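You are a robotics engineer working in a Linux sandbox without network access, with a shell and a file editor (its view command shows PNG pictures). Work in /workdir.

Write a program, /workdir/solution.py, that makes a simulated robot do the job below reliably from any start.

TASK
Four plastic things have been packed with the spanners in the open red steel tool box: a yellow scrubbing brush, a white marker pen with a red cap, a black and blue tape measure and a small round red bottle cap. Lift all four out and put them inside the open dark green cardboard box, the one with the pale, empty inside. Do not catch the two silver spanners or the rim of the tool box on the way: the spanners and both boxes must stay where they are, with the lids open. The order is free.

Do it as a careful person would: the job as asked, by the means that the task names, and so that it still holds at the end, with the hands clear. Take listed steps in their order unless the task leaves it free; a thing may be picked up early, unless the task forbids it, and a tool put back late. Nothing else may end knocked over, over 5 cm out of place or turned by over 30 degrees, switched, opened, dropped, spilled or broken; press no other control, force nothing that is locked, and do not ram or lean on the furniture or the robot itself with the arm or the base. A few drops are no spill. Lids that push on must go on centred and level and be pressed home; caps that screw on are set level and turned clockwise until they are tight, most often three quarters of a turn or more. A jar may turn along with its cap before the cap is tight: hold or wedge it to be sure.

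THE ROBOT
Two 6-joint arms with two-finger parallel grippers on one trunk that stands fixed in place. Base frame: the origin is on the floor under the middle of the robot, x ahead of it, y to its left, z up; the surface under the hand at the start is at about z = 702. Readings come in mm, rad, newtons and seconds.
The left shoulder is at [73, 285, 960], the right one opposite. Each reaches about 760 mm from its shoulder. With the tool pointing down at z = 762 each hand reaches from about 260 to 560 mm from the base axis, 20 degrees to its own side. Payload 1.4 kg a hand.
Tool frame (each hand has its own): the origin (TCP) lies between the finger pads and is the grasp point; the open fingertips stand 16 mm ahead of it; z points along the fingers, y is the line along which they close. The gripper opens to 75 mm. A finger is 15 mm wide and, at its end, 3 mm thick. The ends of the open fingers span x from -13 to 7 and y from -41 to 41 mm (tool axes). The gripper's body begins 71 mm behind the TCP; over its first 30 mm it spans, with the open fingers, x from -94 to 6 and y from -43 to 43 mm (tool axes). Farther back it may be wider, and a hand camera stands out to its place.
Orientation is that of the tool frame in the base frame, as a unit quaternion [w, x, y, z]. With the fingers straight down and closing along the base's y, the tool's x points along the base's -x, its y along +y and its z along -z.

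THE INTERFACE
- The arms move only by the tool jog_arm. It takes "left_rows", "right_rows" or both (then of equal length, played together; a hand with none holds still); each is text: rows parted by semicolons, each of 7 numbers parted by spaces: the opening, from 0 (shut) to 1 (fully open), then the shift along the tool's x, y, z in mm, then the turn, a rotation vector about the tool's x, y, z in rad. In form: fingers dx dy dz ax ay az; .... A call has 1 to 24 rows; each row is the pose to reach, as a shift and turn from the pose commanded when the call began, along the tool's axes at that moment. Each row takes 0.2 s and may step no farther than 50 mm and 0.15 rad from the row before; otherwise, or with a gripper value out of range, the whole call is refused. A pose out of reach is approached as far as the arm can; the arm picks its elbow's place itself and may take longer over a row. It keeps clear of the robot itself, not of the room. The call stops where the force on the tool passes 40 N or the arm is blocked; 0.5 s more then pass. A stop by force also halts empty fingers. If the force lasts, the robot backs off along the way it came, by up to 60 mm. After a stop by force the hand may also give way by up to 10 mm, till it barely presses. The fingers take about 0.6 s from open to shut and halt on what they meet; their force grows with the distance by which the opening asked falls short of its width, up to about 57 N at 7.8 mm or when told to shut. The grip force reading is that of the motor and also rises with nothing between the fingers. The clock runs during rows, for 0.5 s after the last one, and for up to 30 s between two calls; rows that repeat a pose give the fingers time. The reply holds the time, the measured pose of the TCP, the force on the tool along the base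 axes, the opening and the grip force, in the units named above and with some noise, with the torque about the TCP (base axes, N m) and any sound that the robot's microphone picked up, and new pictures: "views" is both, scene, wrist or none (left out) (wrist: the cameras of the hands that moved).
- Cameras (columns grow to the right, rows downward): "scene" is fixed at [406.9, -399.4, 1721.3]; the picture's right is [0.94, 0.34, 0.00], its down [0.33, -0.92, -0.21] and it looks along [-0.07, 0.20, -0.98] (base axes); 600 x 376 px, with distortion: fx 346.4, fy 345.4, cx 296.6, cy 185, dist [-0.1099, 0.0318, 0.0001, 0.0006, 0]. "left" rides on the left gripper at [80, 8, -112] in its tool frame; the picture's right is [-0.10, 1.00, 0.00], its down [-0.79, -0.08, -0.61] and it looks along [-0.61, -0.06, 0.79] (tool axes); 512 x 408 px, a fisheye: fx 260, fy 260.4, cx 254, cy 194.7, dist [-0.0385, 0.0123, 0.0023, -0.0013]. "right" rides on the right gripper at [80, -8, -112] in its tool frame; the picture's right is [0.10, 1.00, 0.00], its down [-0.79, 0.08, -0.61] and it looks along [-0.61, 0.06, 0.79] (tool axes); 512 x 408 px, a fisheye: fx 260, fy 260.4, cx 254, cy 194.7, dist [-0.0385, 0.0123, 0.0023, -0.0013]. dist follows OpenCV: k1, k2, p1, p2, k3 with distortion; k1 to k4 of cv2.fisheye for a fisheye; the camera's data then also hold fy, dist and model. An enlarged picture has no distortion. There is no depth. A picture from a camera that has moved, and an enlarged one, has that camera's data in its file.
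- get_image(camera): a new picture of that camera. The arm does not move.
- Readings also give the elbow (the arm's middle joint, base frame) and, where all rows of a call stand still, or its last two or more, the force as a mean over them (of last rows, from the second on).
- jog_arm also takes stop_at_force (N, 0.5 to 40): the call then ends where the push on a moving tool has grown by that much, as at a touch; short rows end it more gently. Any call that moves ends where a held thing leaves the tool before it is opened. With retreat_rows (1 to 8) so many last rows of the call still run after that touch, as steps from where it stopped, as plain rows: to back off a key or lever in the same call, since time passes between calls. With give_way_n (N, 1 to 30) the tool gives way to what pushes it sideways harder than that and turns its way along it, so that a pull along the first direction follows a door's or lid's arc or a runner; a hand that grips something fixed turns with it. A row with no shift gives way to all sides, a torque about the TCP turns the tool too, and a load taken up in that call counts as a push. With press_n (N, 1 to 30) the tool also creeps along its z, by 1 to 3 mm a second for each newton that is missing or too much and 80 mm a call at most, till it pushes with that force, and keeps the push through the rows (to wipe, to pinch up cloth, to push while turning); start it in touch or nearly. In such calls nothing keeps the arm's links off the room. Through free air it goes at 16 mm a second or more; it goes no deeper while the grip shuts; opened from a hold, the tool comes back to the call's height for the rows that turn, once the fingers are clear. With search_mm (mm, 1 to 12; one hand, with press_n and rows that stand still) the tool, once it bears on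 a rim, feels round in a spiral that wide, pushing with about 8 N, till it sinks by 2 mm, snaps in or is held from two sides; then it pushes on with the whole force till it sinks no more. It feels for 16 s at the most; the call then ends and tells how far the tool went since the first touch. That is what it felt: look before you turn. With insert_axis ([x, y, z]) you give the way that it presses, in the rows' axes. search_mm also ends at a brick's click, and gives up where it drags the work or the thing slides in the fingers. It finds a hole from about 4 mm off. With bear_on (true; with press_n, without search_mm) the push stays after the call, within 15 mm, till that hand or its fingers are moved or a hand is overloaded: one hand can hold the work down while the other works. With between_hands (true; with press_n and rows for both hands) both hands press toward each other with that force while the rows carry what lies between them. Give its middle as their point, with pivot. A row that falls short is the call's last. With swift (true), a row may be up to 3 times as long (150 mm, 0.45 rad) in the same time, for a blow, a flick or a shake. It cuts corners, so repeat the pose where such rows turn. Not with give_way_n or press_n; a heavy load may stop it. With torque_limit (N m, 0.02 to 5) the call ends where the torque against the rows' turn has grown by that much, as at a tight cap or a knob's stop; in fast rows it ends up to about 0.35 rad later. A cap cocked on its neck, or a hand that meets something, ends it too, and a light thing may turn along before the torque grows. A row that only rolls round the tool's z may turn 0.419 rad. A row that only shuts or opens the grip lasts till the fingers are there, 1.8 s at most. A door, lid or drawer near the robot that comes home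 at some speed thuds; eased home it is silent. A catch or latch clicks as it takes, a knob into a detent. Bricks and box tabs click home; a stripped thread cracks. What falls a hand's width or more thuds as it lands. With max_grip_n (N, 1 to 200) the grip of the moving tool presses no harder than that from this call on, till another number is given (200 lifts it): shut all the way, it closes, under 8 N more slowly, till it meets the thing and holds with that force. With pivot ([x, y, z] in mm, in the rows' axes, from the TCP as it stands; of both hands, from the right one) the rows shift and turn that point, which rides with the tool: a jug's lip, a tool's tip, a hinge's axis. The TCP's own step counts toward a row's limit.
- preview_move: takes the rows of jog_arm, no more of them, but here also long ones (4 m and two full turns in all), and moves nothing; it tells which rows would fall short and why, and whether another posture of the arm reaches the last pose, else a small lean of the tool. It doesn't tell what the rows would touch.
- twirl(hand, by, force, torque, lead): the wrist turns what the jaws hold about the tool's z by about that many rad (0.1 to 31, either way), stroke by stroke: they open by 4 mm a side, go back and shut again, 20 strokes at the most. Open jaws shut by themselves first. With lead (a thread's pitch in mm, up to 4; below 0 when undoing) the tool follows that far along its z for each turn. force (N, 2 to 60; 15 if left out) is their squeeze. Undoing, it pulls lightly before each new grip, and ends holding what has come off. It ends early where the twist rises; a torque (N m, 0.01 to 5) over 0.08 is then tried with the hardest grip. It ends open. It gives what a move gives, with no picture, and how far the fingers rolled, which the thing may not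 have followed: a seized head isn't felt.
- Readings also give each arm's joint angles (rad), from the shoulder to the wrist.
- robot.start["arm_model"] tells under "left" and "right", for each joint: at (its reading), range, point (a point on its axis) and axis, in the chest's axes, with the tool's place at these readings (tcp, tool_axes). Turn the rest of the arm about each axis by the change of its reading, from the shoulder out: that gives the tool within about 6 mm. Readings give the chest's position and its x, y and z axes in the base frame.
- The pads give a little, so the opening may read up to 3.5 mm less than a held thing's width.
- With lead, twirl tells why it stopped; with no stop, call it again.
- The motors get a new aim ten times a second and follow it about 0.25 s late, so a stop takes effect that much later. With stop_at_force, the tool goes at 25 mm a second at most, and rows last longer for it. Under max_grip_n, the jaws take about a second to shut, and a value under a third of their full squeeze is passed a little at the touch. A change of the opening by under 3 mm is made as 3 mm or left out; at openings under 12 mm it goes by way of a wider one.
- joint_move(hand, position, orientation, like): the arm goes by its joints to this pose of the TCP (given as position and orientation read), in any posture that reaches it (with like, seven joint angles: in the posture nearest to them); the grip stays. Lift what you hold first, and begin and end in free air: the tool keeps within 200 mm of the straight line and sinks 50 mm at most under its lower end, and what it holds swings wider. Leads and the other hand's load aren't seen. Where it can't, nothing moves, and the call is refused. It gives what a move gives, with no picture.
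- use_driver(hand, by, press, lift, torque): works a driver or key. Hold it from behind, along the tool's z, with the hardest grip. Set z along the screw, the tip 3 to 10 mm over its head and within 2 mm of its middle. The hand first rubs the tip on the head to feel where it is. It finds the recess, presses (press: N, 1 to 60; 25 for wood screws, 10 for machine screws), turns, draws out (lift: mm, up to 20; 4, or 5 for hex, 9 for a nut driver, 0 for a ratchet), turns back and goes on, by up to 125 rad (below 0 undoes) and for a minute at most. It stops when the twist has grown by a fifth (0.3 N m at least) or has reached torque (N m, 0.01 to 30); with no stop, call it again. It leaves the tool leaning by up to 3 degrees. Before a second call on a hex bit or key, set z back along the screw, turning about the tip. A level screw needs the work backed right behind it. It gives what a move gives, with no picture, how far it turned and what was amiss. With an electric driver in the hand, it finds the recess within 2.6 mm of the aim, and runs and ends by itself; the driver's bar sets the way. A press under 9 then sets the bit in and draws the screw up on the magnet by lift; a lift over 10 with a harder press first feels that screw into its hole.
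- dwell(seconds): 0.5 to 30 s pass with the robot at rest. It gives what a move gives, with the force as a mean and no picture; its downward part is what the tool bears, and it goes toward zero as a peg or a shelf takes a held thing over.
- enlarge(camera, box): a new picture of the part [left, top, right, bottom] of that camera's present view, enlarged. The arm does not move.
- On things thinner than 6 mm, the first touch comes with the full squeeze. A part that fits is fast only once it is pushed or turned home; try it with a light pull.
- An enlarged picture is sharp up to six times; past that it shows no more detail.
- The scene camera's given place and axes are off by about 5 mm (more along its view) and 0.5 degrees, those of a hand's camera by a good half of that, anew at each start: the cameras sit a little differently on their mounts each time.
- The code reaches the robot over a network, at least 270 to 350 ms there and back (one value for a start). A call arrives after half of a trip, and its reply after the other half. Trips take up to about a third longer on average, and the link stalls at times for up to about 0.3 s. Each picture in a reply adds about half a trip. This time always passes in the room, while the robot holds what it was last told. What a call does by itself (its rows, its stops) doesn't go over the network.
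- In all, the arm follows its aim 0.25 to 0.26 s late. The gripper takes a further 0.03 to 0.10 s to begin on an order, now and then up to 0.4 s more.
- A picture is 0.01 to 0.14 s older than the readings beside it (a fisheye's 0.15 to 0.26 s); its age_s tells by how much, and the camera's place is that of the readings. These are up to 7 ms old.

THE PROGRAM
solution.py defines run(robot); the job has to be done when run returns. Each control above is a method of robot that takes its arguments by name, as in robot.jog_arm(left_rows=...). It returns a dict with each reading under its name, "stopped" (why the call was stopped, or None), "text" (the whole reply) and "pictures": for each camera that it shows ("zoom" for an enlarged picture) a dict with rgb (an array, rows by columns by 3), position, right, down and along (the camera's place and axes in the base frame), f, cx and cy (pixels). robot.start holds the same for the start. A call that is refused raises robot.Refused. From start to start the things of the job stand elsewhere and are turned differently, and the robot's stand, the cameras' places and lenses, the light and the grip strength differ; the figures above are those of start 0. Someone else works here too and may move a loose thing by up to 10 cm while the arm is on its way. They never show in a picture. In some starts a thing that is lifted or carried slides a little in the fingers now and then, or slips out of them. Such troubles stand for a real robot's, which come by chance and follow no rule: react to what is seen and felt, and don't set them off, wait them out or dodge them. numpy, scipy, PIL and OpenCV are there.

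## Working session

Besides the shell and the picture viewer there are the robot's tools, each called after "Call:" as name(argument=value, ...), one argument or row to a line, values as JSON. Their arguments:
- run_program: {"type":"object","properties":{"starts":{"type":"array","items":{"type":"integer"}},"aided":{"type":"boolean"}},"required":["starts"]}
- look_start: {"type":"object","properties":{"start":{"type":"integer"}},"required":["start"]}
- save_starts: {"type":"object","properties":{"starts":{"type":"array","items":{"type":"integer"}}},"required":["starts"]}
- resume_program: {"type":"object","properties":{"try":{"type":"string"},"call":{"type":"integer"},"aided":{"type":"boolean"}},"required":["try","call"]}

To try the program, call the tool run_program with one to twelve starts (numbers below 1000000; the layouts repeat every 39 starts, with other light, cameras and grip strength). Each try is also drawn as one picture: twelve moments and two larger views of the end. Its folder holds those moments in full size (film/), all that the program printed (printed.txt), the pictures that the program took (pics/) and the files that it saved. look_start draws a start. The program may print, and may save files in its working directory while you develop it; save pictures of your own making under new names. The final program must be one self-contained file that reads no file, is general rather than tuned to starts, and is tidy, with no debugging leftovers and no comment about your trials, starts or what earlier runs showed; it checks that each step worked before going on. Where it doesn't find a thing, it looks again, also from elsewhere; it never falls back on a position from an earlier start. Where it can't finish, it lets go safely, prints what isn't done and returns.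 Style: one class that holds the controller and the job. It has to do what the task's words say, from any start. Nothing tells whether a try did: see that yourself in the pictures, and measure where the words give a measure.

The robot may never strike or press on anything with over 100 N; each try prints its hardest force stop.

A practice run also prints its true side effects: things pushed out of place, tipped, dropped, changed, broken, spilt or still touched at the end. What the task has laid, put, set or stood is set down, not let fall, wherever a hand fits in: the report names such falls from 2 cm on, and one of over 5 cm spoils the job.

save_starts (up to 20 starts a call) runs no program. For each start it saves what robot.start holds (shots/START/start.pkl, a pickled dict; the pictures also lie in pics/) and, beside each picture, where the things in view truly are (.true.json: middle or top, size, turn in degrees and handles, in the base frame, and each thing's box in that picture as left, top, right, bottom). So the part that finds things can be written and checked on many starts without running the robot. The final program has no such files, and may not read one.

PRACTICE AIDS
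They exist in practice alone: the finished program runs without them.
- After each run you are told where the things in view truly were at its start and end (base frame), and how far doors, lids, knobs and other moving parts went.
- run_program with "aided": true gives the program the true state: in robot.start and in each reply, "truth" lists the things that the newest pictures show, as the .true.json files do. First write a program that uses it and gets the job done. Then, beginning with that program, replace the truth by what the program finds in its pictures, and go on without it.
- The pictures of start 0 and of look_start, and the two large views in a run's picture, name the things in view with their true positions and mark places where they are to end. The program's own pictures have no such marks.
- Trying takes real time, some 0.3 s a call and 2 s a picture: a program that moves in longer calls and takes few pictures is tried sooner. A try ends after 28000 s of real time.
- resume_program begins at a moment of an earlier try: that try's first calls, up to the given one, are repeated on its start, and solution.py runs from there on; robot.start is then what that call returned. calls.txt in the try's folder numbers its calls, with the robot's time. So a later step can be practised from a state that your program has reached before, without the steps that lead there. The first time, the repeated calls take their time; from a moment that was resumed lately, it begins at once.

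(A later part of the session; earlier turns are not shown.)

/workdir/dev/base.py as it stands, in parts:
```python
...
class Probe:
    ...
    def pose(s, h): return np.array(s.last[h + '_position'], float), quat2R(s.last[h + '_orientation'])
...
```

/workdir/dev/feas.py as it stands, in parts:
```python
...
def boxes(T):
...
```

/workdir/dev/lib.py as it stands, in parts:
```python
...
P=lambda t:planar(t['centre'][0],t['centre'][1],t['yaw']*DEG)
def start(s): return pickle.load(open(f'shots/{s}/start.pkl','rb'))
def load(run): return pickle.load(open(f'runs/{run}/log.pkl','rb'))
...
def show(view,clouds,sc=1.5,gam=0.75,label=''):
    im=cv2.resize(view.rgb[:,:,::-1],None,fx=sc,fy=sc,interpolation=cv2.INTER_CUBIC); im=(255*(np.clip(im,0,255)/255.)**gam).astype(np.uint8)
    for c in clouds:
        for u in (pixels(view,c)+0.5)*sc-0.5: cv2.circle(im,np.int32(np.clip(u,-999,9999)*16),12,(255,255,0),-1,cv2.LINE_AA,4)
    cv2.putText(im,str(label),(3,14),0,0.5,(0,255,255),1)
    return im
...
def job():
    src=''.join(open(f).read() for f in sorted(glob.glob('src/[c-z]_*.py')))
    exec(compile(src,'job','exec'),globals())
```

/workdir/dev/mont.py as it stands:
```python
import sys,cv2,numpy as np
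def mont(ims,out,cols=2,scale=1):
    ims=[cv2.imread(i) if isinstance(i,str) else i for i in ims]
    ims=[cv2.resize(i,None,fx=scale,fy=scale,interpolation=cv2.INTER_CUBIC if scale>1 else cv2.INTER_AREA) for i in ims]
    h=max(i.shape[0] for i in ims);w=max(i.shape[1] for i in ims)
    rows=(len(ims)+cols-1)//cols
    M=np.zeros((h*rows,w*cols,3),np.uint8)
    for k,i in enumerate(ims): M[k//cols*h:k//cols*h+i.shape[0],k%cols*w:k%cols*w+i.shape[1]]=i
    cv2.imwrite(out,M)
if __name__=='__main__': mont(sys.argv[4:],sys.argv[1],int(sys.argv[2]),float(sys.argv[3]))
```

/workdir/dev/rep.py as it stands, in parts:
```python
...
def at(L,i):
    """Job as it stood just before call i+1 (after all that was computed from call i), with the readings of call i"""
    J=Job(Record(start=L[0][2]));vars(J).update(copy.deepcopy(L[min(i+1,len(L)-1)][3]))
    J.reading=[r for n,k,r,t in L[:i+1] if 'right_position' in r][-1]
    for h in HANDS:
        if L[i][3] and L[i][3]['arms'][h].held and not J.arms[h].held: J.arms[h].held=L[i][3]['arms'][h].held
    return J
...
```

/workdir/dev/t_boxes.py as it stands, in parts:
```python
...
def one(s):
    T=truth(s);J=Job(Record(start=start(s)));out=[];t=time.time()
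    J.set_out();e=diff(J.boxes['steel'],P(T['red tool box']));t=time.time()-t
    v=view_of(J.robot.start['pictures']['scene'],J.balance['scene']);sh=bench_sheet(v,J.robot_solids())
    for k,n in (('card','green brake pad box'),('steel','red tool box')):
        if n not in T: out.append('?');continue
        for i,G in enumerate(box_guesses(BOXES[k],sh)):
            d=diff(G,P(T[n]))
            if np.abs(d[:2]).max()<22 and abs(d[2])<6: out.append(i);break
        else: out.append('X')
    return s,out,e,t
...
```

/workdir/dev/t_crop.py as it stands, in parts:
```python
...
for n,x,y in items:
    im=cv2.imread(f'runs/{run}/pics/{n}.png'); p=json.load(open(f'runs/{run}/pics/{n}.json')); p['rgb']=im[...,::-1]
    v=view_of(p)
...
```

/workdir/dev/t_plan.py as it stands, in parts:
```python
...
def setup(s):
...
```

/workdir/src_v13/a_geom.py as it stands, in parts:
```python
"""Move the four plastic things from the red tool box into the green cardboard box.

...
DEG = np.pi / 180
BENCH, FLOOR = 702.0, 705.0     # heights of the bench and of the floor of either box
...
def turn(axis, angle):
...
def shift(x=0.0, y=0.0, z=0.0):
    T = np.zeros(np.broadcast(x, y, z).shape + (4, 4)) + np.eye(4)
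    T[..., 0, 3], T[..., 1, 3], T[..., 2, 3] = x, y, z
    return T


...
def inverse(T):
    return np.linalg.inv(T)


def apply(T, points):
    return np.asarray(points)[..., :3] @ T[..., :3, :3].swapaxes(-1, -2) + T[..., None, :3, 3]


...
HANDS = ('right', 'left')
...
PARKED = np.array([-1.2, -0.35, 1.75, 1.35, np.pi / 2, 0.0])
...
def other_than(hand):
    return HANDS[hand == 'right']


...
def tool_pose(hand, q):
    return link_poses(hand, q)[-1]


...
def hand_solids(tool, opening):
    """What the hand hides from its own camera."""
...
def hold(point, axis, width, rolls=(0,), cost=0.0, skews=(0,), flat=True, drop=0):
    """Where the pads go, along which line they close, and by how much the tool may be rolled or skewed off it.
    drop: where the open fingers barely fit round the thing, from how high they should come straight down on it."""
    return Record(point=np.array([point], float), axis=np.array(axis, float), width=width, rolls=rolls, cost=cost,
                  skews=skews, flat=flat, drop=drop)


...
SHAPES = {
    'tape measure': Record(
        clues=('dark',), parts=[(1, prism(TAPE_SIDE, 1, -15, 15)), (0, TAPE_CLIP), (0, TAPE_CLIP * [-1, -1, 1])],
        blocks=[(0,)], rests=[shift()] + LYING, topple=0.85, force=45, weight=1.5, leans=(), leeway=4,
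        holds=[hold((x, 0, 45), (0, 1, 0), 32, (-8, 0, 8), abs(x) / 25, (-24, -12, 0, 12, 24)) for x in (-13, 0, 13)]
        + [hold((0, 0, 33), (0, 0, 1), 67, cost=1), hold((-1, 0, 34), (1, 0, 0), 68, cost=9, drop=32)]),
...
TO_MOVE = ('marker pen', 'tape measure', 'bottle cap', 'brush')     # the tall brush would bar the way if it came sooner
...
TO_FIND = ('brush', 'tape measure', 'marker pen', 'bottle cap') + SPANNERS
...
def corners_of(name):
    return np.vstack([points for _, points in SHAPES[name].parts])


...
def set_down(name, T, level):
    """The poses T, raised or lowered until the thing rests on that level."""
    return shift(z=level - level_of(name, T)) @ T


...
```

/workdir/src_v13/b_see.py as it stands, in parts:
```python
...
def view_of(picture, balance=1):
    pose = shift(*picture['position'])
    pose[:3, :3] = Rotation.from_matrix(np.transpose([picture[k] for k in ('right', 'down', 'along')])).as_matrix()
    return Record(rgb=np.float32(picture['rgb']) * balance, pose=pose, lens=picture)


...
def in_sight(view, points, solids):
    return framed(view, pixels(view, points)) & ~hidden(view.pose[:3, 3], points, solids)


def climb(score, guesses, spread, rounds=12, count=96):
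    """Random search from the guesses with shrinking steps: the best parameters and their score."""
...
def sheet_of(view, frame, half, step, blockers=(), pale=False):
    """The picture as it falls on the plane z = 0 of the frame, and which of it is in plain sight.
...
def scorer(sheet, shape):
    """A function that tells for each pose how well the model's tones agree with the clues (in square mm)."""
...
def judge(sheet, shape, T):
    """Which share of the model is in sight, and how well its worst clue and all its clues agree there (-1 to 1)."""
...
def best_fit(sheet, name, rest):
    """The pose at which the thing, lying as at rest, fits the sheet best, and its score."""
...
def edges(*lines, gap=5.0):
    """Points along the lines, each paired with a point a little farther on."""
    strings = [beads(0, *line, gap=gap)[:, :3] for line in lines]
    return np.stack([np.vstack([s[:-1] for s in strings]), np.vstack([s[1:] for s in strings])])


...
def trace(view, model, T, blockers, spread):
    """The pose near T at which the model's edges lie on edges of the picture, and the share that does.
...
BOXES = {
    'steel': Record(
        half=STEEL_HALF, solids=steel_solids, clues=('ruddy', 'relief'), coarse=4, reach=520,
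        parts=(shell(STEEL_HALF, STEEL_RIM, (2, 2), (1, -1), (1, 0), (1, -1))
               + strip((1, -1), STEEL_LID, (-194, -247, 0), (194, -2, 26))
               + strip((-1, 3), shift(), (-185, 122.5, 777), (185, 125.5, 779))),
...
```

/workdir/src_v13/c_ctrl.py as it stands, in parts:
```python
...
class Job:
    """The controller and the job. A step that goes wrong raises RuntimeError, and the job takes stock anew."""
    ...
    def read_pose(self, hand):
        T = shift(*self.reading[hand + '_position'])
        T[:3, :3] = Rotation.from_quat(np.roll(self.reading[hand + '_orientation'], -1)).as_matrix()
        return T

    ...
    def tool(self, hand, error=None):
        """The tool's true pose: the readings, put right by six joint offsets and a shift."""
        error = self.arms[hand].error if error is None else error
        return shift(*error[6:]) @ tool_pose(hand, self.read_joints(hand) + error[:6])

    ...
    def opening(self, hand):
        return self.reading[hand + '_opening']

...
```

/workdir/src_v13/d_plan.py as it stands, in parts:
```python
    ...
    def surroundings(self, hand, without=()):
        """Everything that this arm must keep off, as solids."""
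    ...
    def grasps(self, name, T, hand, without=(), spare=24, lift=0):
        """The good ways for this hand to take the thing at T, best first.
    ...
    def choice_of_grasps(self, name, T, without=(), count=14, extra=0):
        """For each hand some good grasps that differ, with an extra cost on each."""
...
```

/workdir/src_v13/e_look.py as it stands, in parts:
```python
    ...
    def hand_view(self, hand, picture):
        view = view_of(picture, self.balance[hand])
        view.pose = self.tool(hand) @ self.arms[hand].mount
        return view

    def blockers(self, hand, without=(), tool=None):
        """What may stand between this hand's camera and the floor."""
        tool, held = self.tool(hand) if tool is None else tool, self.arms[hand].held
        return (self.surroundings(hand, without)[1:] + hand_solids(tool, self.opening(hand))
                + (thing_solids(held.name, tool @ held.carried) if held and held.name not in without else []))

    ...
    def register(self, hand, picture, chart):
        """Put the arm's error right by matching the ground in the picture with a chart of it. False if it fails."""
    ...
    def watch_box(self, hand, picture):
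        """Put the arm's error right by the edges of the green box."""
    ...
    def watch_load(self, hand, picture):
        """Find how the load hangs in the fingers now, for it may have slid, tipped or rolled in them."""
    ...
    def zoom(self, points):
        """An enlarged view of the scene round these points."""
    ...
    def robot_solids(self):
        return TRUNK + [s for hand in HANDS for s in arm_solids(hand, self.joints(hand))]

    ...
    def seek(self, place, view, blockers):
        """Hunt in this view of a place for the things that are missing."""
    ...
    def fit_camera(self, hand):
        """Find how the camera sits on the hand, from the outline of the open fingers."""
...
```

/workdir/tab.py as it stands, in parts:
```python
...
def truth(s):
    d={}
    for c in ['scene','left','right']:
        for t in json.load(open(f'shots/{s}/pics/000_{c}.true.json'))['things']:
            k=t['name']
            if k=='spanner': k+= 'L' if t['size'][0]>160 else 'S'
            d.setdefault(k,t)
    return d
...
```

View /workdir/v/montage.png

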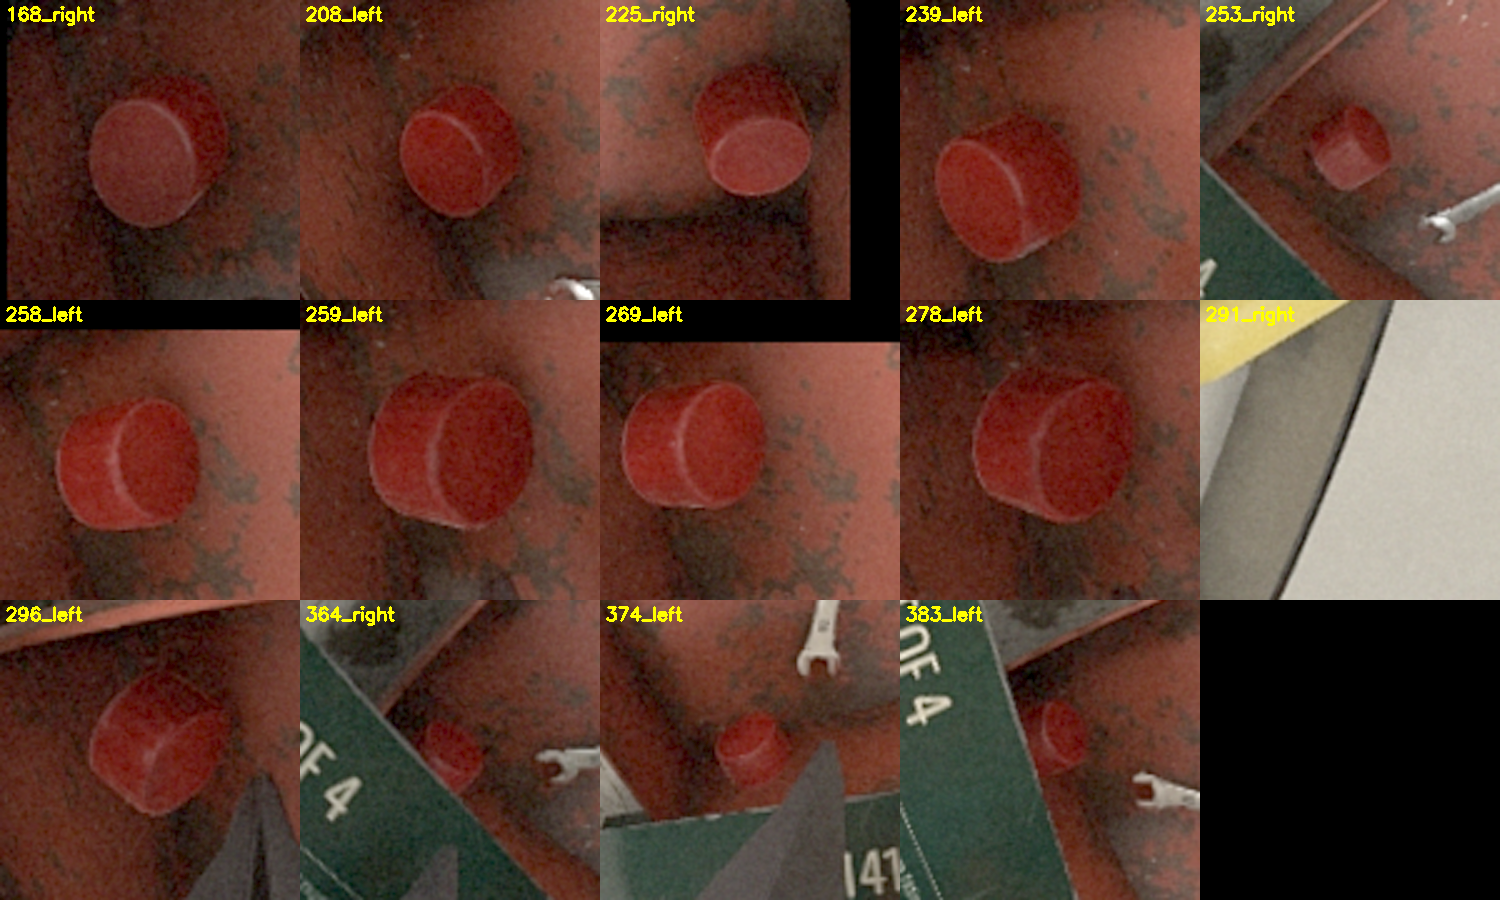

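Call:
save_starts(
  starts=[854713,35680],
)

```text
shots/854713: start.pkl, pics/000_scene.true.json, pics/000_right.true.json, pics/000_left.true.json
shots/35680: start.pkl, pics/000_scene.true.json, pics/000_right.true.json, pics/000_left.true.json
```

```bash
cd /workdir && cat dev/rep.py; cat dev/t_cap.py | head -40; cat tab.py | head -30
```

```text
from lib import *
import lib; lib.job(); from lib import *
import copy
def at(L,i):
    """Job as it stood just before call i+1 (after all that was computed from call i), with the readings of call i"""
    J=Job(Record(start=L[0][2]));vars(J).update(copy.deepcopy(L[min(i+1,len(L)-1)][3]))
    J.reading=[r for n,k,r,t in L[:i+1] if 'right_position' in r][-1]
    for h in HANDS:
        if L[i][3] and L[i][3]['arms'][h].held and not J.arms[h].held: J.arms[h].held=L[i][3]['arms'][h].held
    return J
def pic(L,i):
    J=at(L,i);c,p=list(L[i][2]['pictures'].items())[-1]
    return J,c,(J.hand_view(c,p) if c in HANDS else view_of(p))
def overlay(L,i,sc=1):
    J,c,v=pic(L,i);cl=[apply(T,corners_of(k)) for k,T in J.things.items()]+[apply(T,BOXES[k].edges[0,::2]) for k,T in J.boxes.items()]
    if c in HANDS and J.arms[c].held: cl.append(apply(J.tool(c)@J.arms[c].held.carried,corners_of(J.arms[c].held.name)))
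    return show(v,cl,sc,0.7,i)
if __name__=='__main__':
    L=load(sys.argv[1]);mont([overlay(L,int(i),0.85 if L[int(i)][0]=='enlarge' else 1) for i in sys.argv[2:]],'v/a.png',3)
from lib import *
S=pickle.load(open('v/capset.pkl','rb'))
def vw(o):
    v=view_of(o.pic,o.bal)
    if o.pose is not None: v.pose=o.pose
    return v
def sheet(o,name='bottle cap'):
    known=[s for k,T in o.things.items() if k!=name for s in thing_solids(k,T)]
    return sheet_of(vw(o),shift(*o.things[name][:2,3],716),(80,80),1.0,o.fix+known)
def tile(o):
    sh=sheet(o);a=np.uint8(np.clip(sh.rgb[30:130,30:130,::-1],0,255));c=np.uint8(np.repeat(clue(sh,'red')[30:130,30:130,None]*127+128,3,2))
    im=np.hstack([a,c]);cv2.putText(im,o.run[9:]+' '+str(o.i),(2,10),0,0.35,(0,255,255),1);return im
if __name__=='__main__':
    sel=[o for o in S if (o.cam=='scene')==(sys.argv[1]=='scene')]
    sel=[o for o in sel if o.things['bottle cap'][2,2]>0.9 or o.i<60]
    sel=sel[::max(len(sel)//80,1)][:88]
    mont([tile(o) for o in sel],'v/a.png',8)
import json,pickle,os,glob,numpy as np
def truth(s):
    d={}
    for c in ['scene','left','right']:
        for t in json.load(open(f'shots/{s}/pics/000_{c}.true.json'))['things']:
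            k=t['name']
            if k=='spanner': k+= 'L' if t['size'][0]>160 else 'S'
            d.setdefault(k,t)
    return d
starts=sorted(int(x) for x in os.listdir('shots'))
if __name__=='__main__':
  for s in starts:
    d=truth(s); st=pickle.load(open(f'shots/{s}/start.pkl','rb'))
    print('==',s,'L',st['left_position'],'R',st['right_position'],'chest',st['chest position'],'cam',st['pictures']['scene']['position'], st['pictures']['scene']['f'])
    for k in sorted(d):
        t=d[k]
        if 'latch' in k: continue
        print('   ',k,t['centre'],t.get('size'),t.get('yaw'),t.get('tilt'),t.get('foot_top_z'),t.get('now',''),t.get('axis',''))
```

```bash
cd /workdir && cat > dev/nolog.py <<'EOF'
"""rebuild a Job from the pictures of a try that kept no log"""
from lib import *
import lib; lib.job(); from lib import *
import json
def picture(run,n):
    p=json.load(open(f'runs/{run}/pics/{n}.json')); p['rgb']=cv2.imread(f'runs/{run}/pics/{n}.png')[...,::-1].copy(); return p
def put_arm(J,h,T,opening):
    J.reading[h+'_position']=list(T[:3,3]);J.reading[h+'_orientation']=list(np.roll(Rotation.from_matrix(T[:3,:3]).as_quat(),1));J.reading[h+'_opening']=opening
def rebuild(run,s,zs,zc,fingers):
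    st=start(s);J=Job(Record(start=st));J.reading=dict(st);T=truth(s);J.nominal={h:J.arms[h].mount for h in HANDS}
    for h in HANDS: put_arm(J,h,tool_pose(h,PARKED),75)
    J.boxes={'steel':P(T['red tool box']),'card':P(T['green brake pad box'])}
    for name,z in (('card',zc),('steel',zs)):
        J.zoom=lambda pts:view_of(picture(run,z),J.balance['scene']);box=BOXES[name];B=J.boxes[name];view=J.zoom(0)
        others=[x for o,A in J.boxes.items() if o!=name for x in BOXES[o].solids(A)]
        for spread in (12,5): B,share=trace(view,box.edges,B,J.robot_solids()+others+box.solids(B@shift(z=-3)),(spread,spread,0,spread))
        J.boxes[name]=B;J.charts[name]=Record(view=view,frame=B@shift(z=FLOOR),half=box.half,suspect=None)
    for c in J.charts.values(): c.blockers=J.robot_solids()+J.surroundings(None)[1:]
    for h,n in fingers.items():
        J.view=lambda c:view_of(picture(run,n),J.balance[c]);J.fit_camera(h)
    return J
def stand(J,run,n,opening):
    h=n.split('_')[1];p=picture(run,n)
    put_arm(J,other_than(h),tool_pose(other_than(h),PARKED),75);put_arm(J,h,view_of(p).pose@inverse(J.nominal[h]),opening)
    return h,p
EOF
cat > dev/t_edgecap.py <<'EOF'
from nolog import *
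run='040_start854713'
J=rebuild(run,854713,'266_zoom','265_zoom',{'left':'009_left','right':'015_right'})
print([J.arms[h].fitted for h in HANDS])
name='bottle cap';shape=SHAPES[name];ims=[]
for n,o in [('118_left',0),('141_left',0),('168_right',75),('208_left',75),('225_right',75),('238_left',0),('239_left',0),('253_right',0),('258_left',0),('259_left',0),('269_left',0),('278_left',0),('295_left',0),('296_left',0),('364_right',75),('374_left',75),('383_left',75)]:
    h,p=stand(J,run,n,o);ok=J.register(h,p,J.charts['steel']);view=J.hand_view(h,p)
    sheet=sheet_of(view,shift(350,-65,716),(70,70),1.0,J.blockers(h));out=[]
    for rest in shape.rests:
        T,v=best_fit(sheet,name,set_down(name,rest,FLOOR))
        out.append((round(v),np.round(judge(sheet,shape,T),2),T[:2,3]) if T is not None else None)
    print(n,ok,out,flush=True)
EOF
./py dev/t_edgecap.py & cat > dev/t_35680.py <<'EOF'
from nolog import *
run='040_start35680'
J=rebuild(run,35680,'099_zoom','098_zoom',{'left':'008_left'})
for place in ('steel','card'): J.seek(place,J.charts[place].view,J.robot_solids()+J.surroundings(None,TO_FIND)[1:])
print({k:T[:3,3] for k,T in J.things.items()})
for c in J.charts.values(): c.blockers=J.robot_solids()+J.surroundings(None)[1:]
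for n in ('102_left','104_left'):
    h,p=stand(J,run,n,50);print(J.register(h,p,J.charts['steel']))
gs=J.choice_of_grasps('brush',J.things['brush']);R=J.tool(h)[:3,:3]
g=min([g for g in gs if g.hand==h],key=lambda g:np.abs(g.tool[:3,:3]-R).sum());print(g.cost,np.abs(g.tool[:3,:3]-R).sum())
del J.things['brush'];J.arms[h].held=g
h,p=stand(J,run,'108_left',22.5)
import copy;arm0=copy.deepcopy(J.arms[h]);ims=[]
lib.DEBUG=lambda *a:print(*a)
for first in (0,0,0,1,1,1):
    J.arms[h]=copy.deepcopy(arm0)
    if first: J.watch_load(h,p)
    print(first,J.watch_box(h,p))
    v=J.hand_view(h,p);E=apply(J.boxes['card'],BOXES['card'].edges.mean(0))
    ims.append(show(v,[E[in_sight(v,E,J.blockers(h))],apply(J.tool(h)@J.arms[h].held.carried,corners_of('brush'))],1.3))
mont([ims[0],ims[3]],'v/a.png',2)
EOF
./py dev/t_35680.py > /tmp/o35680; wait; cat /tmp/o35680
```

```text
[np.True_, np.True_]
118_left True [(530, array([0.8, 0.3, 0.3], dtype=float32), array([368.9, -75.3])), (687, array([1. , 0.4, 0.4], dtype=float32), array([367.7, -49.1]))]
141_left True [(1478, array([0.9, 0.7, 0.7], dtype=float32), array([365.4, -64.2])), (1555, array([0.9, 0.8, 0.8], dtype=float32), array([365.3, -54.4]))]
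168_right True [(1155, array([1. , 0.6, 0.6], dtype=float32), array([364.6, -60.3])), (1199, array([1. , 0.7, 0.7], dtype=float32), array([361. , -53.9]))]
208_left True [(1576, array([1. , 0.7, 0.7], dtype=float32), array([366.9, -61.7])), (1576, array([1. , 0.8, 0.8], dtype=float32), array([363.4, -52.8]))]
225_right False [(1086, array([1. , 0.4, 0.4], dtype=float32), array([368.5, -56. ])), (1154, array([1. , 0.5, 0.5], dtype=float32), array([380.6, -51.7]))]
238_left True [(1002, array([0.9, 0.4, 0.4], dtype=float32), array([365.5, -64.5])), (1160, array([0.9, 0.6, 0.6], dtype=float32), array([363.1, -53.7]))]
239_left True [(1629, array([0.9, 0.7, 0.7], dtype=float32), array([365.6, -64.4])), (1711, array([0.8, 0.8, 0.8], dtype=float32), array([361.5, -53.9]))]
253_right True [(1283, array([1. , 0.7, 0.7], dtype=float32), array([361.5, -40.7])), (1416, array([1. , 0.8, 0.8], dtype=float32), array([358.5, -35.7]))]
258_left True [(1419, array([1. , 0.6, 0.6], dtype=float32), array([360.1, -47. ])), (1393, array([1. , 0.7, 0.7], dtype=float32), array([359.5, -37.3]))]
259_left True [(1442, array([1. , 0.6, 0.6], dtype=float32), array([364.4, -50.9])), (1468, array([1. , 0.6, 0.6], dtype=float32), array([358.6, -38.1]))]
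269_left True [(1497, array([1. , 0.7, 0.7], dtype=float32), array([351.1, -56.8])), (1540, array([1. , 0.7, 0.7], dtype=float32), array([350.4, -46.5]))]
278_left True [(1505, array([1. , 0.6, 0.6], dtype=float32), array([352.7, -57.8])), (1487, array([0.9, 0.6, 0.6], dtype=float32), array([350.2, -46.5]))]
295_left True [(1612, array([0.8, 0.8, 0.8], dtype=float32), array([352.2, -74.1])), (1660, array([0.7, 0.8, 0.8], dtype=float32), array([350.2, -61.5]))]
296_left True [(1362, array([0.7, 0.7, 0.7], dtype=float32), array([354. , -75.8])), (1386, array([0.6, 0.7, 0.7], dtype=float32), array([351.3, -62.7]))]
364_right True [(767, array([0.4, 0.9, 0.9], dtype=float32), array([350.7, -92.1])), (771, array([0.4, 0.9, 0.9], dtype=float32), array([347.8, -85.1]))]
374_left True [(850, array([0.4, 0.9, 0.9], dtype=float32), array([340.7, -94.8])), (906, array([0.5, 0.9, 0.9], dtype=float32), array([346.3, -86.3]))]
383_left True [(912, array([0.5, 1. , 1. ], dtype=float32), array([348.7, -93.4])), (940, array([0.5, 1. , 1. ], dtype=float32), array([346.9, -85.8]))]
{'brush': array([713.5, 254.8, 705. ]), 'long spanner': array([658.5, 290.1, 705. ]), 'short spanner': array([542.7, 262.7, 705. ]), 'tape measure': array([427.4, -16.2, 705. ]), 'marker pen': array([400.6, -55.9, 714.2]), 'bottle cap': array([ 445., -149.,  716.])}
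True
True
4.078854658129698 0.36617892001101937
box [ 8.7  3.1 17.3] 0.7543859649122807
0 False
box [ 8.5  3.4 17.2] 0.7543859649122807
0 False
box [ 8.6  3.3 17.1] 0.7543859649122807
0 False
load [  3.3   3.   -7.1  -2.1 -16.2] 0.59186417
box [ 8.6  3.4 17.2] 0.7543859649122807
1 False
load [  4.   -0.5  -9.1  -3.3 -12.6] 0.59657973
box [14.9 -8.8  6.4] 0.8245614035087719
1 False
load [  2.4  -2.2  -6.9  -2.2 -11.5] 0.5753038
box [15.   5.5  9.5] 0.7982456140350878
1 False
```

View /workdir/v/a.png

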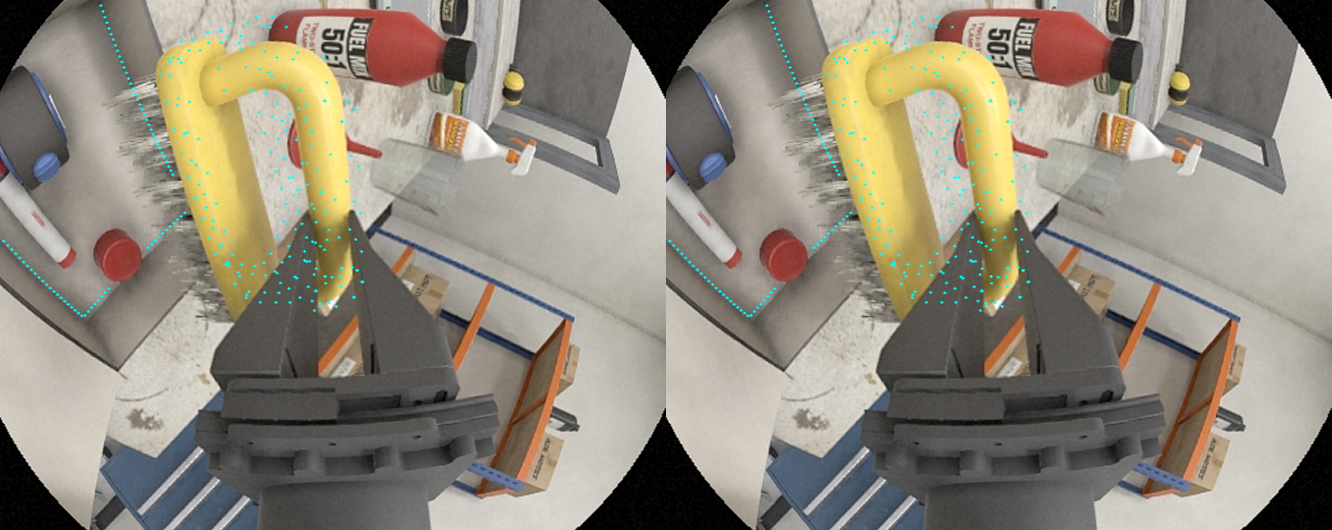

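```bash
cd /workdir && cat > dev/t_35680b.py <<'EOF'
from nolog import *
run='040_start35680'
J=rebuild(run,35680,'099_zoom','098_zoom',{'left':'008_left'})
for place in ('steel','card'): J.seek(place,J.charts[place].view,J.robot_solids()+J.surroundings(None,TO_FIND)[1:])
for c in J.charts.values(): c.blockers=J.robot_solids()+J.surroundings(None)[1:]
for n in ('102_left','104_left'):
    h,p=stand(J,run,n,50);print(J.register(h,p,J.charts['steel']))
gs=J.grasps('brush',J.things['brush'],h);R=J.tool(h)[:3,:3]
gs=sorted(gs,key=lambda g:np.abs(g.tool[:3,:3]-R).sum())[:6];print([(round(g.cost,1),round(np.abs(g.tool[:3,:3]-R).sum(),2)) for g in gs])
del J.things['brush']
h,p=stand(J,run,'108_left',22.5)
lib.DEBUG=lambda *a:print(*a)
import copy
for g in gs[:3]:
    J.arms[h].held=copy.copy(g);J.watch_load(h,p)
pickle.dump((J.boxes,J.things,J.arms,J.reading,gs[0],p,J.balance),open('/tmp/s35680.pkl','wb'))
ims=[]
for first in (0,1):
    J.arms[h].held=copy.copy(gs[0])
    if first: J.watch_load(h,p)
    v=J.hand_view(h,p);T=J.boxes['card'];M=BOXES['card'].edges;vis=in_sight(v,apply(T,M.mean(0)*[.96,.96,1]),J.blockers(h))
    for k in range(3):
        seen,share=trace(v,M,T,J.blockers(h),(14,14,10,8));d=np.linalg.norm(apply(seen,M[0])-apply(T,M[0]),axis=1)
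        print(first,vis.sum(),share,(seen-T)[:3,3],d.max(),d[vis].max(),'at belief',trace(v,M,T,J.blockers(h),(.01,.01,.01,.01))[1],trace(v,M,T,J.blockers(h),(4,4,3,3))[1])
    ims.append(show(v,[apply(seen,M[0][vis]),apply(J.tool(h)@J.arms[h].held.carried,corners_of('brush'))],1.3))
ims.append(show(v,[apply(T,M[0][vis])],1.3))
mont([i[:,:450] for i in ims],'v/a.png',3)
EOF
./py dev/t_35680b.py
```

```text
True
True
[(np.float64(4.1), np.float64(0.37)), (np.float64(5.6), np.float64(0.5)), (np.float64(6.0), np.float64(0.56)), (np.float64(8.1), np.float64(0.66)), (np.float64(6.5), np.float64(0.68)), (np.float64(5.5), np.float64(0.69))]
load [ -0.3   7.2  -3.8   0.8 -23.5] 0.63507605
load [  0.3  -2.2 -12.6  -0.9  -9.6] 0.55353856
load [  3.6   1.8  -8.3  -2.7 -15.4] 0.59564567
0 114 0.8245614035087719 [14.7 -8.1  7.3] 42.98728396605767 37.68639843235557 at belief 0.7105263157894737 0.7368421052631579
0 114 0.7543859649122807 [ 8.2  4.  17.5] 31.532392293680562 23.813073022909382 at belief 0.7105263157894737 0.7456140350877193
0 114 0.7543859649122807 [ 8.4  3.4 17.3] 32.90803567699179 24.51723283962458 at belief 0.7105263157894737 0.7368421052631579
load [  2.    5.6  -7.5  -0.8 -22.2] 0.63946646
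1 114 0.7543859649122807 [ 8.6  3.1 17.3] 33.021918363187716 24.78486444629372 at belief 0.7105263157894737 0.7543859649122807
1 114 0.7543859649122807 [ 8.4  3.2 17.1] 32.48776583564648 24.355075298496875 at belief 0.7105263157894737 0.7456140350877193
1 114 0.7543859649122807 [ 8.6  3.5 17.2] 33.26226342900168 24.697426965098693 at belief 0.7105263157894737 0.7543859649122807
```

View /workdir/v/a.png

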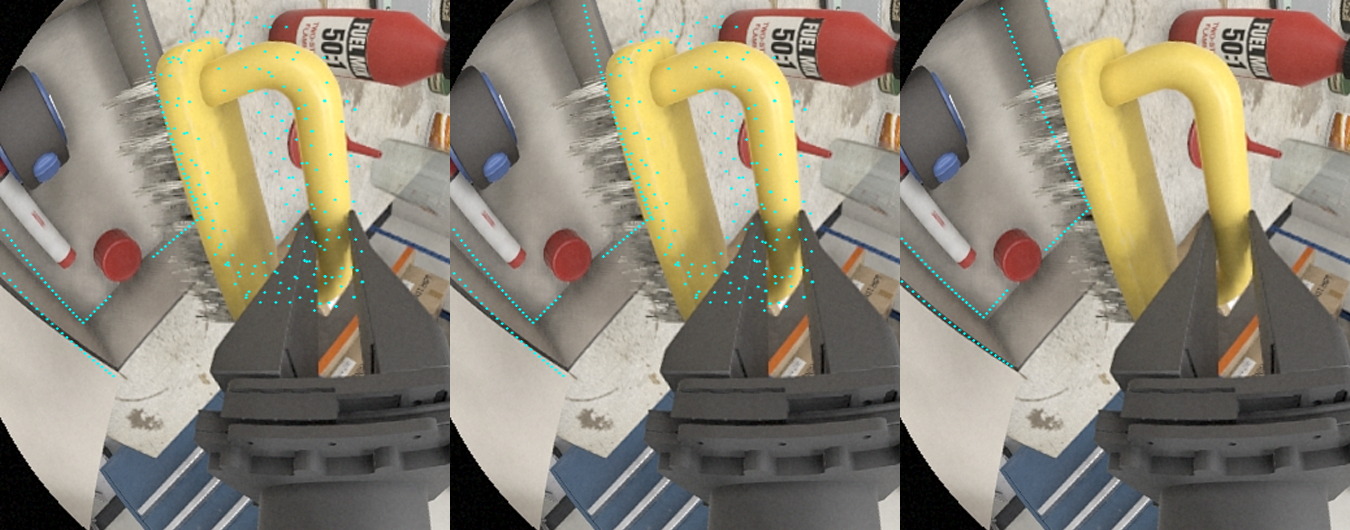

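```bash
cd /workdir && cat > dev/t_roll.py <<'EOF'
"""roll of the brush in the fingers, with a wide search"""
from rep import *
import glob
from multiprocessing import Pool
def fit(J,h,p,sp):
    held,tool,view=J.arms[h].held,J.tool(h),J.hand_view(h,p)
    sheet=sheet_of(view,view.pose@shift(0,-30,170)@turn(0,np.pi),(130,170),2.0,hand_solids(tool,J.opening(h)))
    shape,pivot=SHAPES[held.name],shift(*held.hold.point[0])
    score,spread=scorer(sheet,shape),np.array([3,3,4*DEG,2*DEG,sp*DEG])
    def carried(p):
        x,z,pitch,yaw,roll=p.T
        return shift(x,0,z)@turn(1,pitch)@turn(2,yaw)@held.carried@pivot@turn(0,roll)@inverse(pivot)
    like=lambda p:score(tool@carried(p))-15*((p/spread)**2).sum(1)
    best=climb(like,np.outer(np.arange(-48,49,8)*DEG*(sp>5),[0,0,0,0,1]),spread*[1,1,1,1,5/sp],12,48)[0]
    return np.round(best/[1,1,DEG,DEG,DEG]),round(float(judge(sheet,shape,tool@carried(best))[2]),2)
def one(run):
    L=load(run);out=[];last=None
    for i in range(len(L)-1):
        n,k,r,st=L[i]
        if n!='jog_arm' or not k.get('views'): continue
        h='right' if 'right_rows' in k else 'left';held=st['arms'][h].held
        if not held or held.name!='brush' or r[h+'_opening']<10 or last==tuple(held.origin[:3,3]) or held.origin[2,2]<0.9: continue
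        last=tuple(held.origin[:3,3]);J=at(L,i);J.arms[h].held=held
        roll=np.arcsin((inverse(held.carried))[2,1])/DEG
        sg=np.sign(np.arcsin(inverse(held.carried)[1,2]))
        out.append((round(abs(roll)),run[:3]+run[9:],i,h[0],int(sg),r[h+'_opening'],fit(J,h,r['pictures'][h],5),fit(J,h,r['pictures'][h],15)))
    return out
if __name__=='__main__':
    runs=[f.split('/')[1] for p in ('016','018','021','022','023','037','039') for f in sorted(glob.glob(f'runs/{p}*/log.pkl'))]
    with Pool(2) as p: R=sum(p.map(one,runs),[])
    for r in sorted(R,key=lambda r:r[0]):
        if r[0]>15 or abs(r[-1][0][-1]-r[-2][0][-1])>3: print(*r)
    print(len(R),np.mean([r[-1][1] for r in R]),np.mean([r[-2][1] for r in R]))
    J=Job(Record(start=start(35680)));J.boxes,J.things,J.arms,J.reading,g,p,J.balance=pickle.load(open('/tmp/s35680.pkl','rb'));J.arms['left'].held=g
    print(np.arcsin((inverse(g.carried))[2,1])/DEG,fit(J,'left',p,5),fit(J,'left',p,15),fit(J,'left',p,25))
EOF
time ./py dev/t_roll.py
```

```text
22 0162056 86 r 1 25.8 (array([-2., -2., -0.,  1., -0.]), 0.95) (array([-2., -2., -1.,  1., -0.]), 0.95)
22 0162060 81 l 1 25.3 (array([ 3.,  1., -2., -1., -7.]), 0.97) (array([ 3.,  1., -2., -1., -7.]), 0.97)
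22 0162066 80 l 1 25.5 (array([ 2.,  2., -1., -0., -5.]), 0.97) (array([ 1.,  2., -1., -0., -5.]), 0.97)
22 0181 81 r 1 25.9 (array([ 3.,  1., -4., -0., -3.]), 0.85) (array([ 2.,  1., -3., -1., -3.]), 0.85)
22 0182046 111 r 1 25.8 (array([-1., -0., -1.,  1.,  0.]), 0.95) (array([-2., -1., -1.,  1.,  0.]), 0.96)
22 0182061 97 l 1 25.8 (array([-2.,  1.,  7.,  1., -5.]), 0.97) (array([-2.,  1.,  6.,  1., -5.]), 0.97)
22 01841 65 r 1 25.0 (array([ -0.,   3.,   0.,   2., -10.]), 0.94) (array([ -0.,   4.,   1.,   1., -11.]), 0.94)
22 0213904 62 r 1 25.8 (array([ 1., -1.,  1., -1., -3.]), 0.89) (array([ 1., -0.,  1., -0., -2.]), 0.9)
22 0213906 62 r 1 26.0 (array([-1.,  2., -2., -1., -2.]), 0.83) (array([-2.,  2., -1., -2., -3.]), 0.83)
22 0213912 59 r 1 25.6 (array([ 3.,  1., -2.,  1., -8.]), 0.95) (array([ 2.,  1., -1.,  2., -7.]), 0.95)
22 0213915 74 r 1 25.7 (array([-1.,  1., -1.,  2., -3.]), 0.94) (array([ 0.,  2., -2.,  1., -4.]), 0.95)
22 0213919 64 r 1 24.7 (array([  0.,  -1.,  -3.,   2., -10.]), 0.88) (array([ -0.,   1.,  -1.,   2., -11.]), 0.89)
22 0213927 64 r 1 25.8 (array([-2.,  4., -2.,  1., -2.]), 0.93) (array([-2.,  4., -1.,  2., -1.]), 0.95)
22 0223918 95 r 1 25.8 (array([-1., -1., -0.,  1.,  0.]), 0.96) (array([-1., -1., -0.,  1.,  1.]), 0.96)
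22 0223928 125 r 1 26.0 (array([-1., -0., -1.,  1.,  1.]), 0.95) (array([-1., -0., -1.,  1.,  1.]), 0.95)
22 0223931 110 r 1 25.7 (array([ 2., -1., -3.,  0., -2.]), 0.91) (array([ 1.,  0., -3., -0., -3.]), 0.92)
22 0223931 126 r 1 26.0 (array([ 2., -1., -2.,  1., -1.]), 0.9) (array([ 2., -2., -1.,  1., -1.]), 0.9)
22 0223931 144 r 1 25.7 (array([ 3., -0., -2.,  1., -4.]), 0.91) (array([ 1.,  2.,  1., -0., -5.]), 0.91)
22 0223931 160 r 1 25.5 (array([ 2., -1., -1.,  1., -5.]), 0.91) (array([ 3.,  0., -2.,  0., -7.]), 0.92)
22 0223931 178 r 1 25.7 (array([ 2.,  1., -3.,  1., -2.]), 0.91) (array([ 1.,  1., -2., -0., -3.]), 0.9)
22 0223931 194 r 1 26.0 (array([ 1., -1., -1., -0., -1.]), 0.89) (array([ 1., -1., -1., -1., -1.]), 0.89)
22 0223933 104 l 1 25.9 (array([-2.,  4.,  0.,  1., -6.]), 0.97) (array([-2.,  2., -0.,  0., -4.]), 0.97)
22 0223938 83 l 1 25.8 (array([ 1.,  1., -1., -0., -2.]), 0.98) (array([ 0.,  0., -1., -0., -2.]), 0.98)
22 0233905 73 r 1 25.9 (array([-1.,  2., -1.,  2., -1.]), 0.94) (array([-1.,  2., -1.,  1., -1.]), 0.94)
22 0233931 94 r 1 26.0 (array([ 2.,  1., -2., -0., -3.]), 0.94) (array([ 1.,  1., -0., -1., -3.]), 0.93)
22 0233937 79 r 1 24.8 (array([ 1.,  0.,  0.,  1., -6.]), 0.96) (array([ 1.,  1., -0.,  1., -7.]), 0.96)
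22 03711733 100 l 1 25.8 (array([-3.,  1.,  1.,  0., -2.]), 0.97) (array([-3.,  1.,  1.,  1., -2.]), 0.97)
22 03711811 97 l 1 25.7 (array([-3.,  0.,  0., -1., -2.]), 0.96) (array([-3.,  2.,  2.,  1., -4.]), 0.96)
22 03915755 93 l 1 24.5 (array([  0.,   1.,   1.,  -1., -13.]), 0.98) (array([  0.,  -0.,   1.,  -0., -13.]), 0.97)
22 03915784 96 r 1 25.6 (array([-0., -2., -1.,  1., -0.]), 0.95) (array([ 0., -3., -1.,  1.,  0.]), 0.95)
22 03915813 102 r 1 25.5 (array([-3.,  2., -2.,  2., -2.]), 0.93) (array([-3.,  1., -2.,  2., -1.]), 0.92)
33 0162061 125 l 1 24.3 (array([-1.,  1., -3., -0., -2.]), 0.96) (array([-1., -1., -2.,  1., -2.]), 0.96)
33 01664 83 r 1 22.8 (array([ 3., -2., -3., -0., -8.]), 0.91) (array([ 2., -2., -3., -0., -9.]), 0.91)
33 018111 118 l 1 24.3 (array([ 1., -0., -0., -0., -1.]), 0.93) (array([ 2., -0., -2., -0., -1.]), 0.94)
33 0213907 65 r 1 24.4 (array([ 2.,  1., -2.,  1., -2.]), 0.92) (array([ 2.,  3., -2.,  1., -4.]), 0.94)
33 0213913 74 r 1 24.4 (array([ 4., -4., -1., -0.,  1.]), 0.97) (array([ 4., -2., -1.,  0.,  0.]), 0.97)
33 0223930 58 r 1 23.0 (array([  3.,  -4.,  -1.,   2., -11.]), 0.96) (array([  2.,  -1.,   1.,   1., -13.]), 0.96)
33 0223932 82 l 1 24.3 (array([ 5., -1., -1., -0., -3.]), 0.97) (array([ 5.,  0., -2., -0., -3.]), 0.97)
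33 0223936 73 l 1 24.5 (array([ 1., -0., -0., -1.,  1.]), 0.93) (array([ 0.,  1., -0., -0.,  0.]), 0.92)
33 0233911 61 r 1 23.0 (array([-2.,  1., -1.,  2., -9.]), 0.96) (array([ -2.,   2.,  -1.,   1., -10.]), 0.97)
33 0233924 60 r 1 24.4 (array([ 1.,  2.,  1.,  1., -3.]), 0.94) (array([ 1.,  2., -0.,  1., -3.]), 0.95)
33 0233934 96 l 1 23.5 (array([-1.,  1., -2., -1., -7.]), 0.96) (array([-1.,  1., -1., -1., -8.]), 0.96)
33 03711775 75 l 1 24.5 (array([-2., -1., -1.,  0., -0.]), 0.95) (array([-2., -0., -2., -0., -1.]), 0.96)
33 03711853 108 l 1 22.8 (array([  0.,   1.,  -3.,  -1., -11.]), 0.97) (array([  0.,   3.,  -2.,  -0., -13.]), 0.97)
33 03915628 113 r 1 22.8 (array([  1.,   1.,   1.,   1., -15.]), 0.94) (array([  1.,   1.,  -1.,   2., -15.]), 0.97)
33 03915657 105 r 1 23.6 (array([ 2., -1., -2.,  0., -3.]), 0.94) (array([ 3., -1., -2.,  0., -3.]), 0.94)
33 03915694 127 l 1 22.0 (array([  2.,  -1.,  -3.,  -1., -18.]), 0.97) (array([  2.,   2.,  -3.,  -1., -22.]), 0.98)
33 03915694 149 l 1 22.3 (array([  2.,   1.,  -2.,  -1., -16.]), 0.97) (array([  4.,   1.,  -4.,  -2., -17.]), 0.98)
33 03915694 167 l 1 22.6 (array([  0.,  -1.,  -1.,   1., -10.]), 0.95) (array([ -0.,   1.,  -2.,   0., -11.]), 0.96)
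45 0162044 138 l 1 22.3 (array([ 6.,  0., -6.,  0., -7.]), 0.96) (array([ 6.,  1., -6.,  1., -9.]), 0.95)
45 0162046 102 r 1 21.9 (array([-1.,  3., -6., -0., -7.]), 0.9) (array([-1.,  3., -6., -0., -7.]), 0.9)
45 0162057 67 r 1 22.5 (array([ 0., -2., -3.,  0., -2.]), 0.95) (array([ 0., -1., -2.,  0., -2.]), 0.95)
45 0162062 74 l 1 22.4 (array([ 3.,  1., -3., -2., -5.]), 0.96) (array([ 2.,  1., -3., -1., -6.]), 0.96)
45 01650 67 r 1 21.8 (array([ 4., -0., -6.,  0., -6.]), 0.95) (array([ 4., -0., -5.,  1., -7.]), 0.94)
45 01664 65 l 1 22.5 (array([ 0.,  1., -2.,  1., -1.]), 0.94) (array([ 1.,  1., -3.,  1., -0.]), 0.94)
45 01850 85 r 1 22.4 (array([ 0.,  4., -3.,  3., -7.]), 0.96) (array([  1.,   4.,  -3.,   4., -10.]), 0.95)
45 01864 93 l 1 22.5 (array([-0.,  2., -1.,  1., -6.]), 0.95) (array([-0.,  3., -1.,  1., -7.]), 0.96)
45 0223929 65 r 1 22.6 (array([ 2.,  1., -2., -0.,  0.]), 0.95) (array([ 2.,  2., -3.,  0., -1.]), 0.96)
45 0233925 117 l 1 16.4 (array([  5.,  -0., -10.,  -3., -24.]), 0.71) (array([  7.,  10.,  -9.,  -1., -45.]), 0.93)
74 0.9383783783783783 0.9335135135135135
45.00000000000001 (array([ 4., -3., -9., -4., -9.]), 0.59) (array([  2.,   9.,  -7.,  -0., -28.]), 0.69) (array([  1.,   9., -10.,   1., -42.]), 0.77)
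real	0m29.433s
user	0m25.721s
sys	0m24.671s
```

```bash
cd /workdir && bash dev/dig.sh 023_start3925 | tail -22; cat > dev/t_rollcost.py <<'EOF'
from t_plan import *
for s in [s for s in starts if s<39 and s!=9]+[55]:
    J=setup(s)
    for n in TO_MOVE[:3]: del J.things[n]
    best={}
    for h in HANDS:
        for g in J.grasps('brush',J.things['brush'],h):
            r=round(abs(np.arcsin(inverse(g.carried)[2,1]))/DEG);best[r]=min(best.get(r,99),round(float(g.cost),1))
    if min(best.values())>3 or min(best,key=best.get)>=33: print(s,round(J.things['brush'][0,3]),dict(sorted(best.items())))
EOF
./py dev/t_rollcost.py; grep -n "hold((3, 0, 73)" -A3 src/a_geom.py
```

```text
[250 1206s] move brush right 7.06 20.18 width 37 to [ 528.8 -252.   748.1]
[258 1264s] grip brush 0.0 [-0.7 -3.3  1.4]
[261 1278s] PRINT Trouble: the right hand did not get hold of the brush
[264 1278s] found brush steel [576.   85.4 748.1] 113.21 -0.37
[264 1278s] found bottle cap card [ 635.3 -311.7  716. ] 24.96 1.0
[264 1278s] move brush right 5.59 15.29 width 37 to [ 527.5 -255.5  748.1]
[271 1340s] grip brush 0.0 [ 0.2  4.8 -3.2]
[274 1354s] PRINT Trouble: the right hand did not get hold of the brush
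[277 1354s] found brush steel [576.2  85.4 748.1] 112.38 -0.37
[277 1354s] found bottle cap card [ 634.8 -311.8  716. ] 21.16 1.0
[277 1354s] move brush right 5.64 14.22 width 37 to [ 523.9 -255.4  748.1]
[285 1413s] grip brush 0.0 [ 0.8  6.1 -0.8]
[288 1426s] PRINT Trouble: the right hand did not get hold of the brush
[291 1426s] found brush steel [576.1  85.5 748.1] 113.13 -0.37
[291 1426s] found bottle cap card [ 635.2 -311.8  716. ] 5.71 1.0
[291 1426s] move brush right 5.6 17.53 width 37 to [ 531.9 -251.1  748.1]
[298 1494s] grip brush 0.0 [ 0.   4.9 -2.3]
[301 1508s] PRINT Trouble: the right hand did not get hold of the brush
[304 1508s] found brush steel [576.1  85.5 748.1] 113.13 -0.37
[304 1508s] found bottle cap card [ 634.9 -312.   716. ] 25.11 1.0
[304 1508s] PRINT Not in the green box: marker pen, brush
[304 1508s] end real 3169 cpu 866
5 651 {11: 8.1, 22: 3.8, 33: 2.9, 45: 3.6}
7 653 {22: 5.6, 33: 3.4, 45: 3.9}
8 697 {33: 11.0, 45: 4.2}
11 610 {33: 5.9, 45: 7.9}
14 560 {11: 4.8, 22: 5.5, 33: 7.5, 45: 4.8}
18 620 {11: 5.3, 22: 3.7, 33: 3.8, 45: 10.4}
20 680 {22: 5.5, 33: 2.7, 45: 3.7}
24 659 {22: 5.8, 33: 3.7, 45: 3.9}
25 719 {45: 6.7}
27 650 {22: 5.6, 33: 3.3, 45: 3.8}
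30 651 {11: 8.1, 22: 3.8, 33: 2.9, 45: 3.6}
33 660 {22: 5.8, 33: 4.6, 45: 8.3}
34 712 {33: 3.3, 45: 3.6}
36 610 {11: 9.6, 22: 4.2, 33: 5.1, 45: 9.0}
55 671 {33: 6.5, 45: 9.2}
342:        holds=[hold((3, 0, 73), (0, 1, 0), 26, (-45, -33, -22, -11, 0, 11, 22, 33, 45), 0, (-10, 0, 10), False),
343-               hold((0, 0, 74), (0, 0, 1), 20, (-30, -15, 0, 15, 30), 1, flat=False)]
344-        + [hold((-3, y, 19), (0, 0, 1), 37, (-30, -20, -10, 0, 10, 20, 30), 1) for y in (-18, 18)]),
345-    'long spanner': spanner(174, 30),
```

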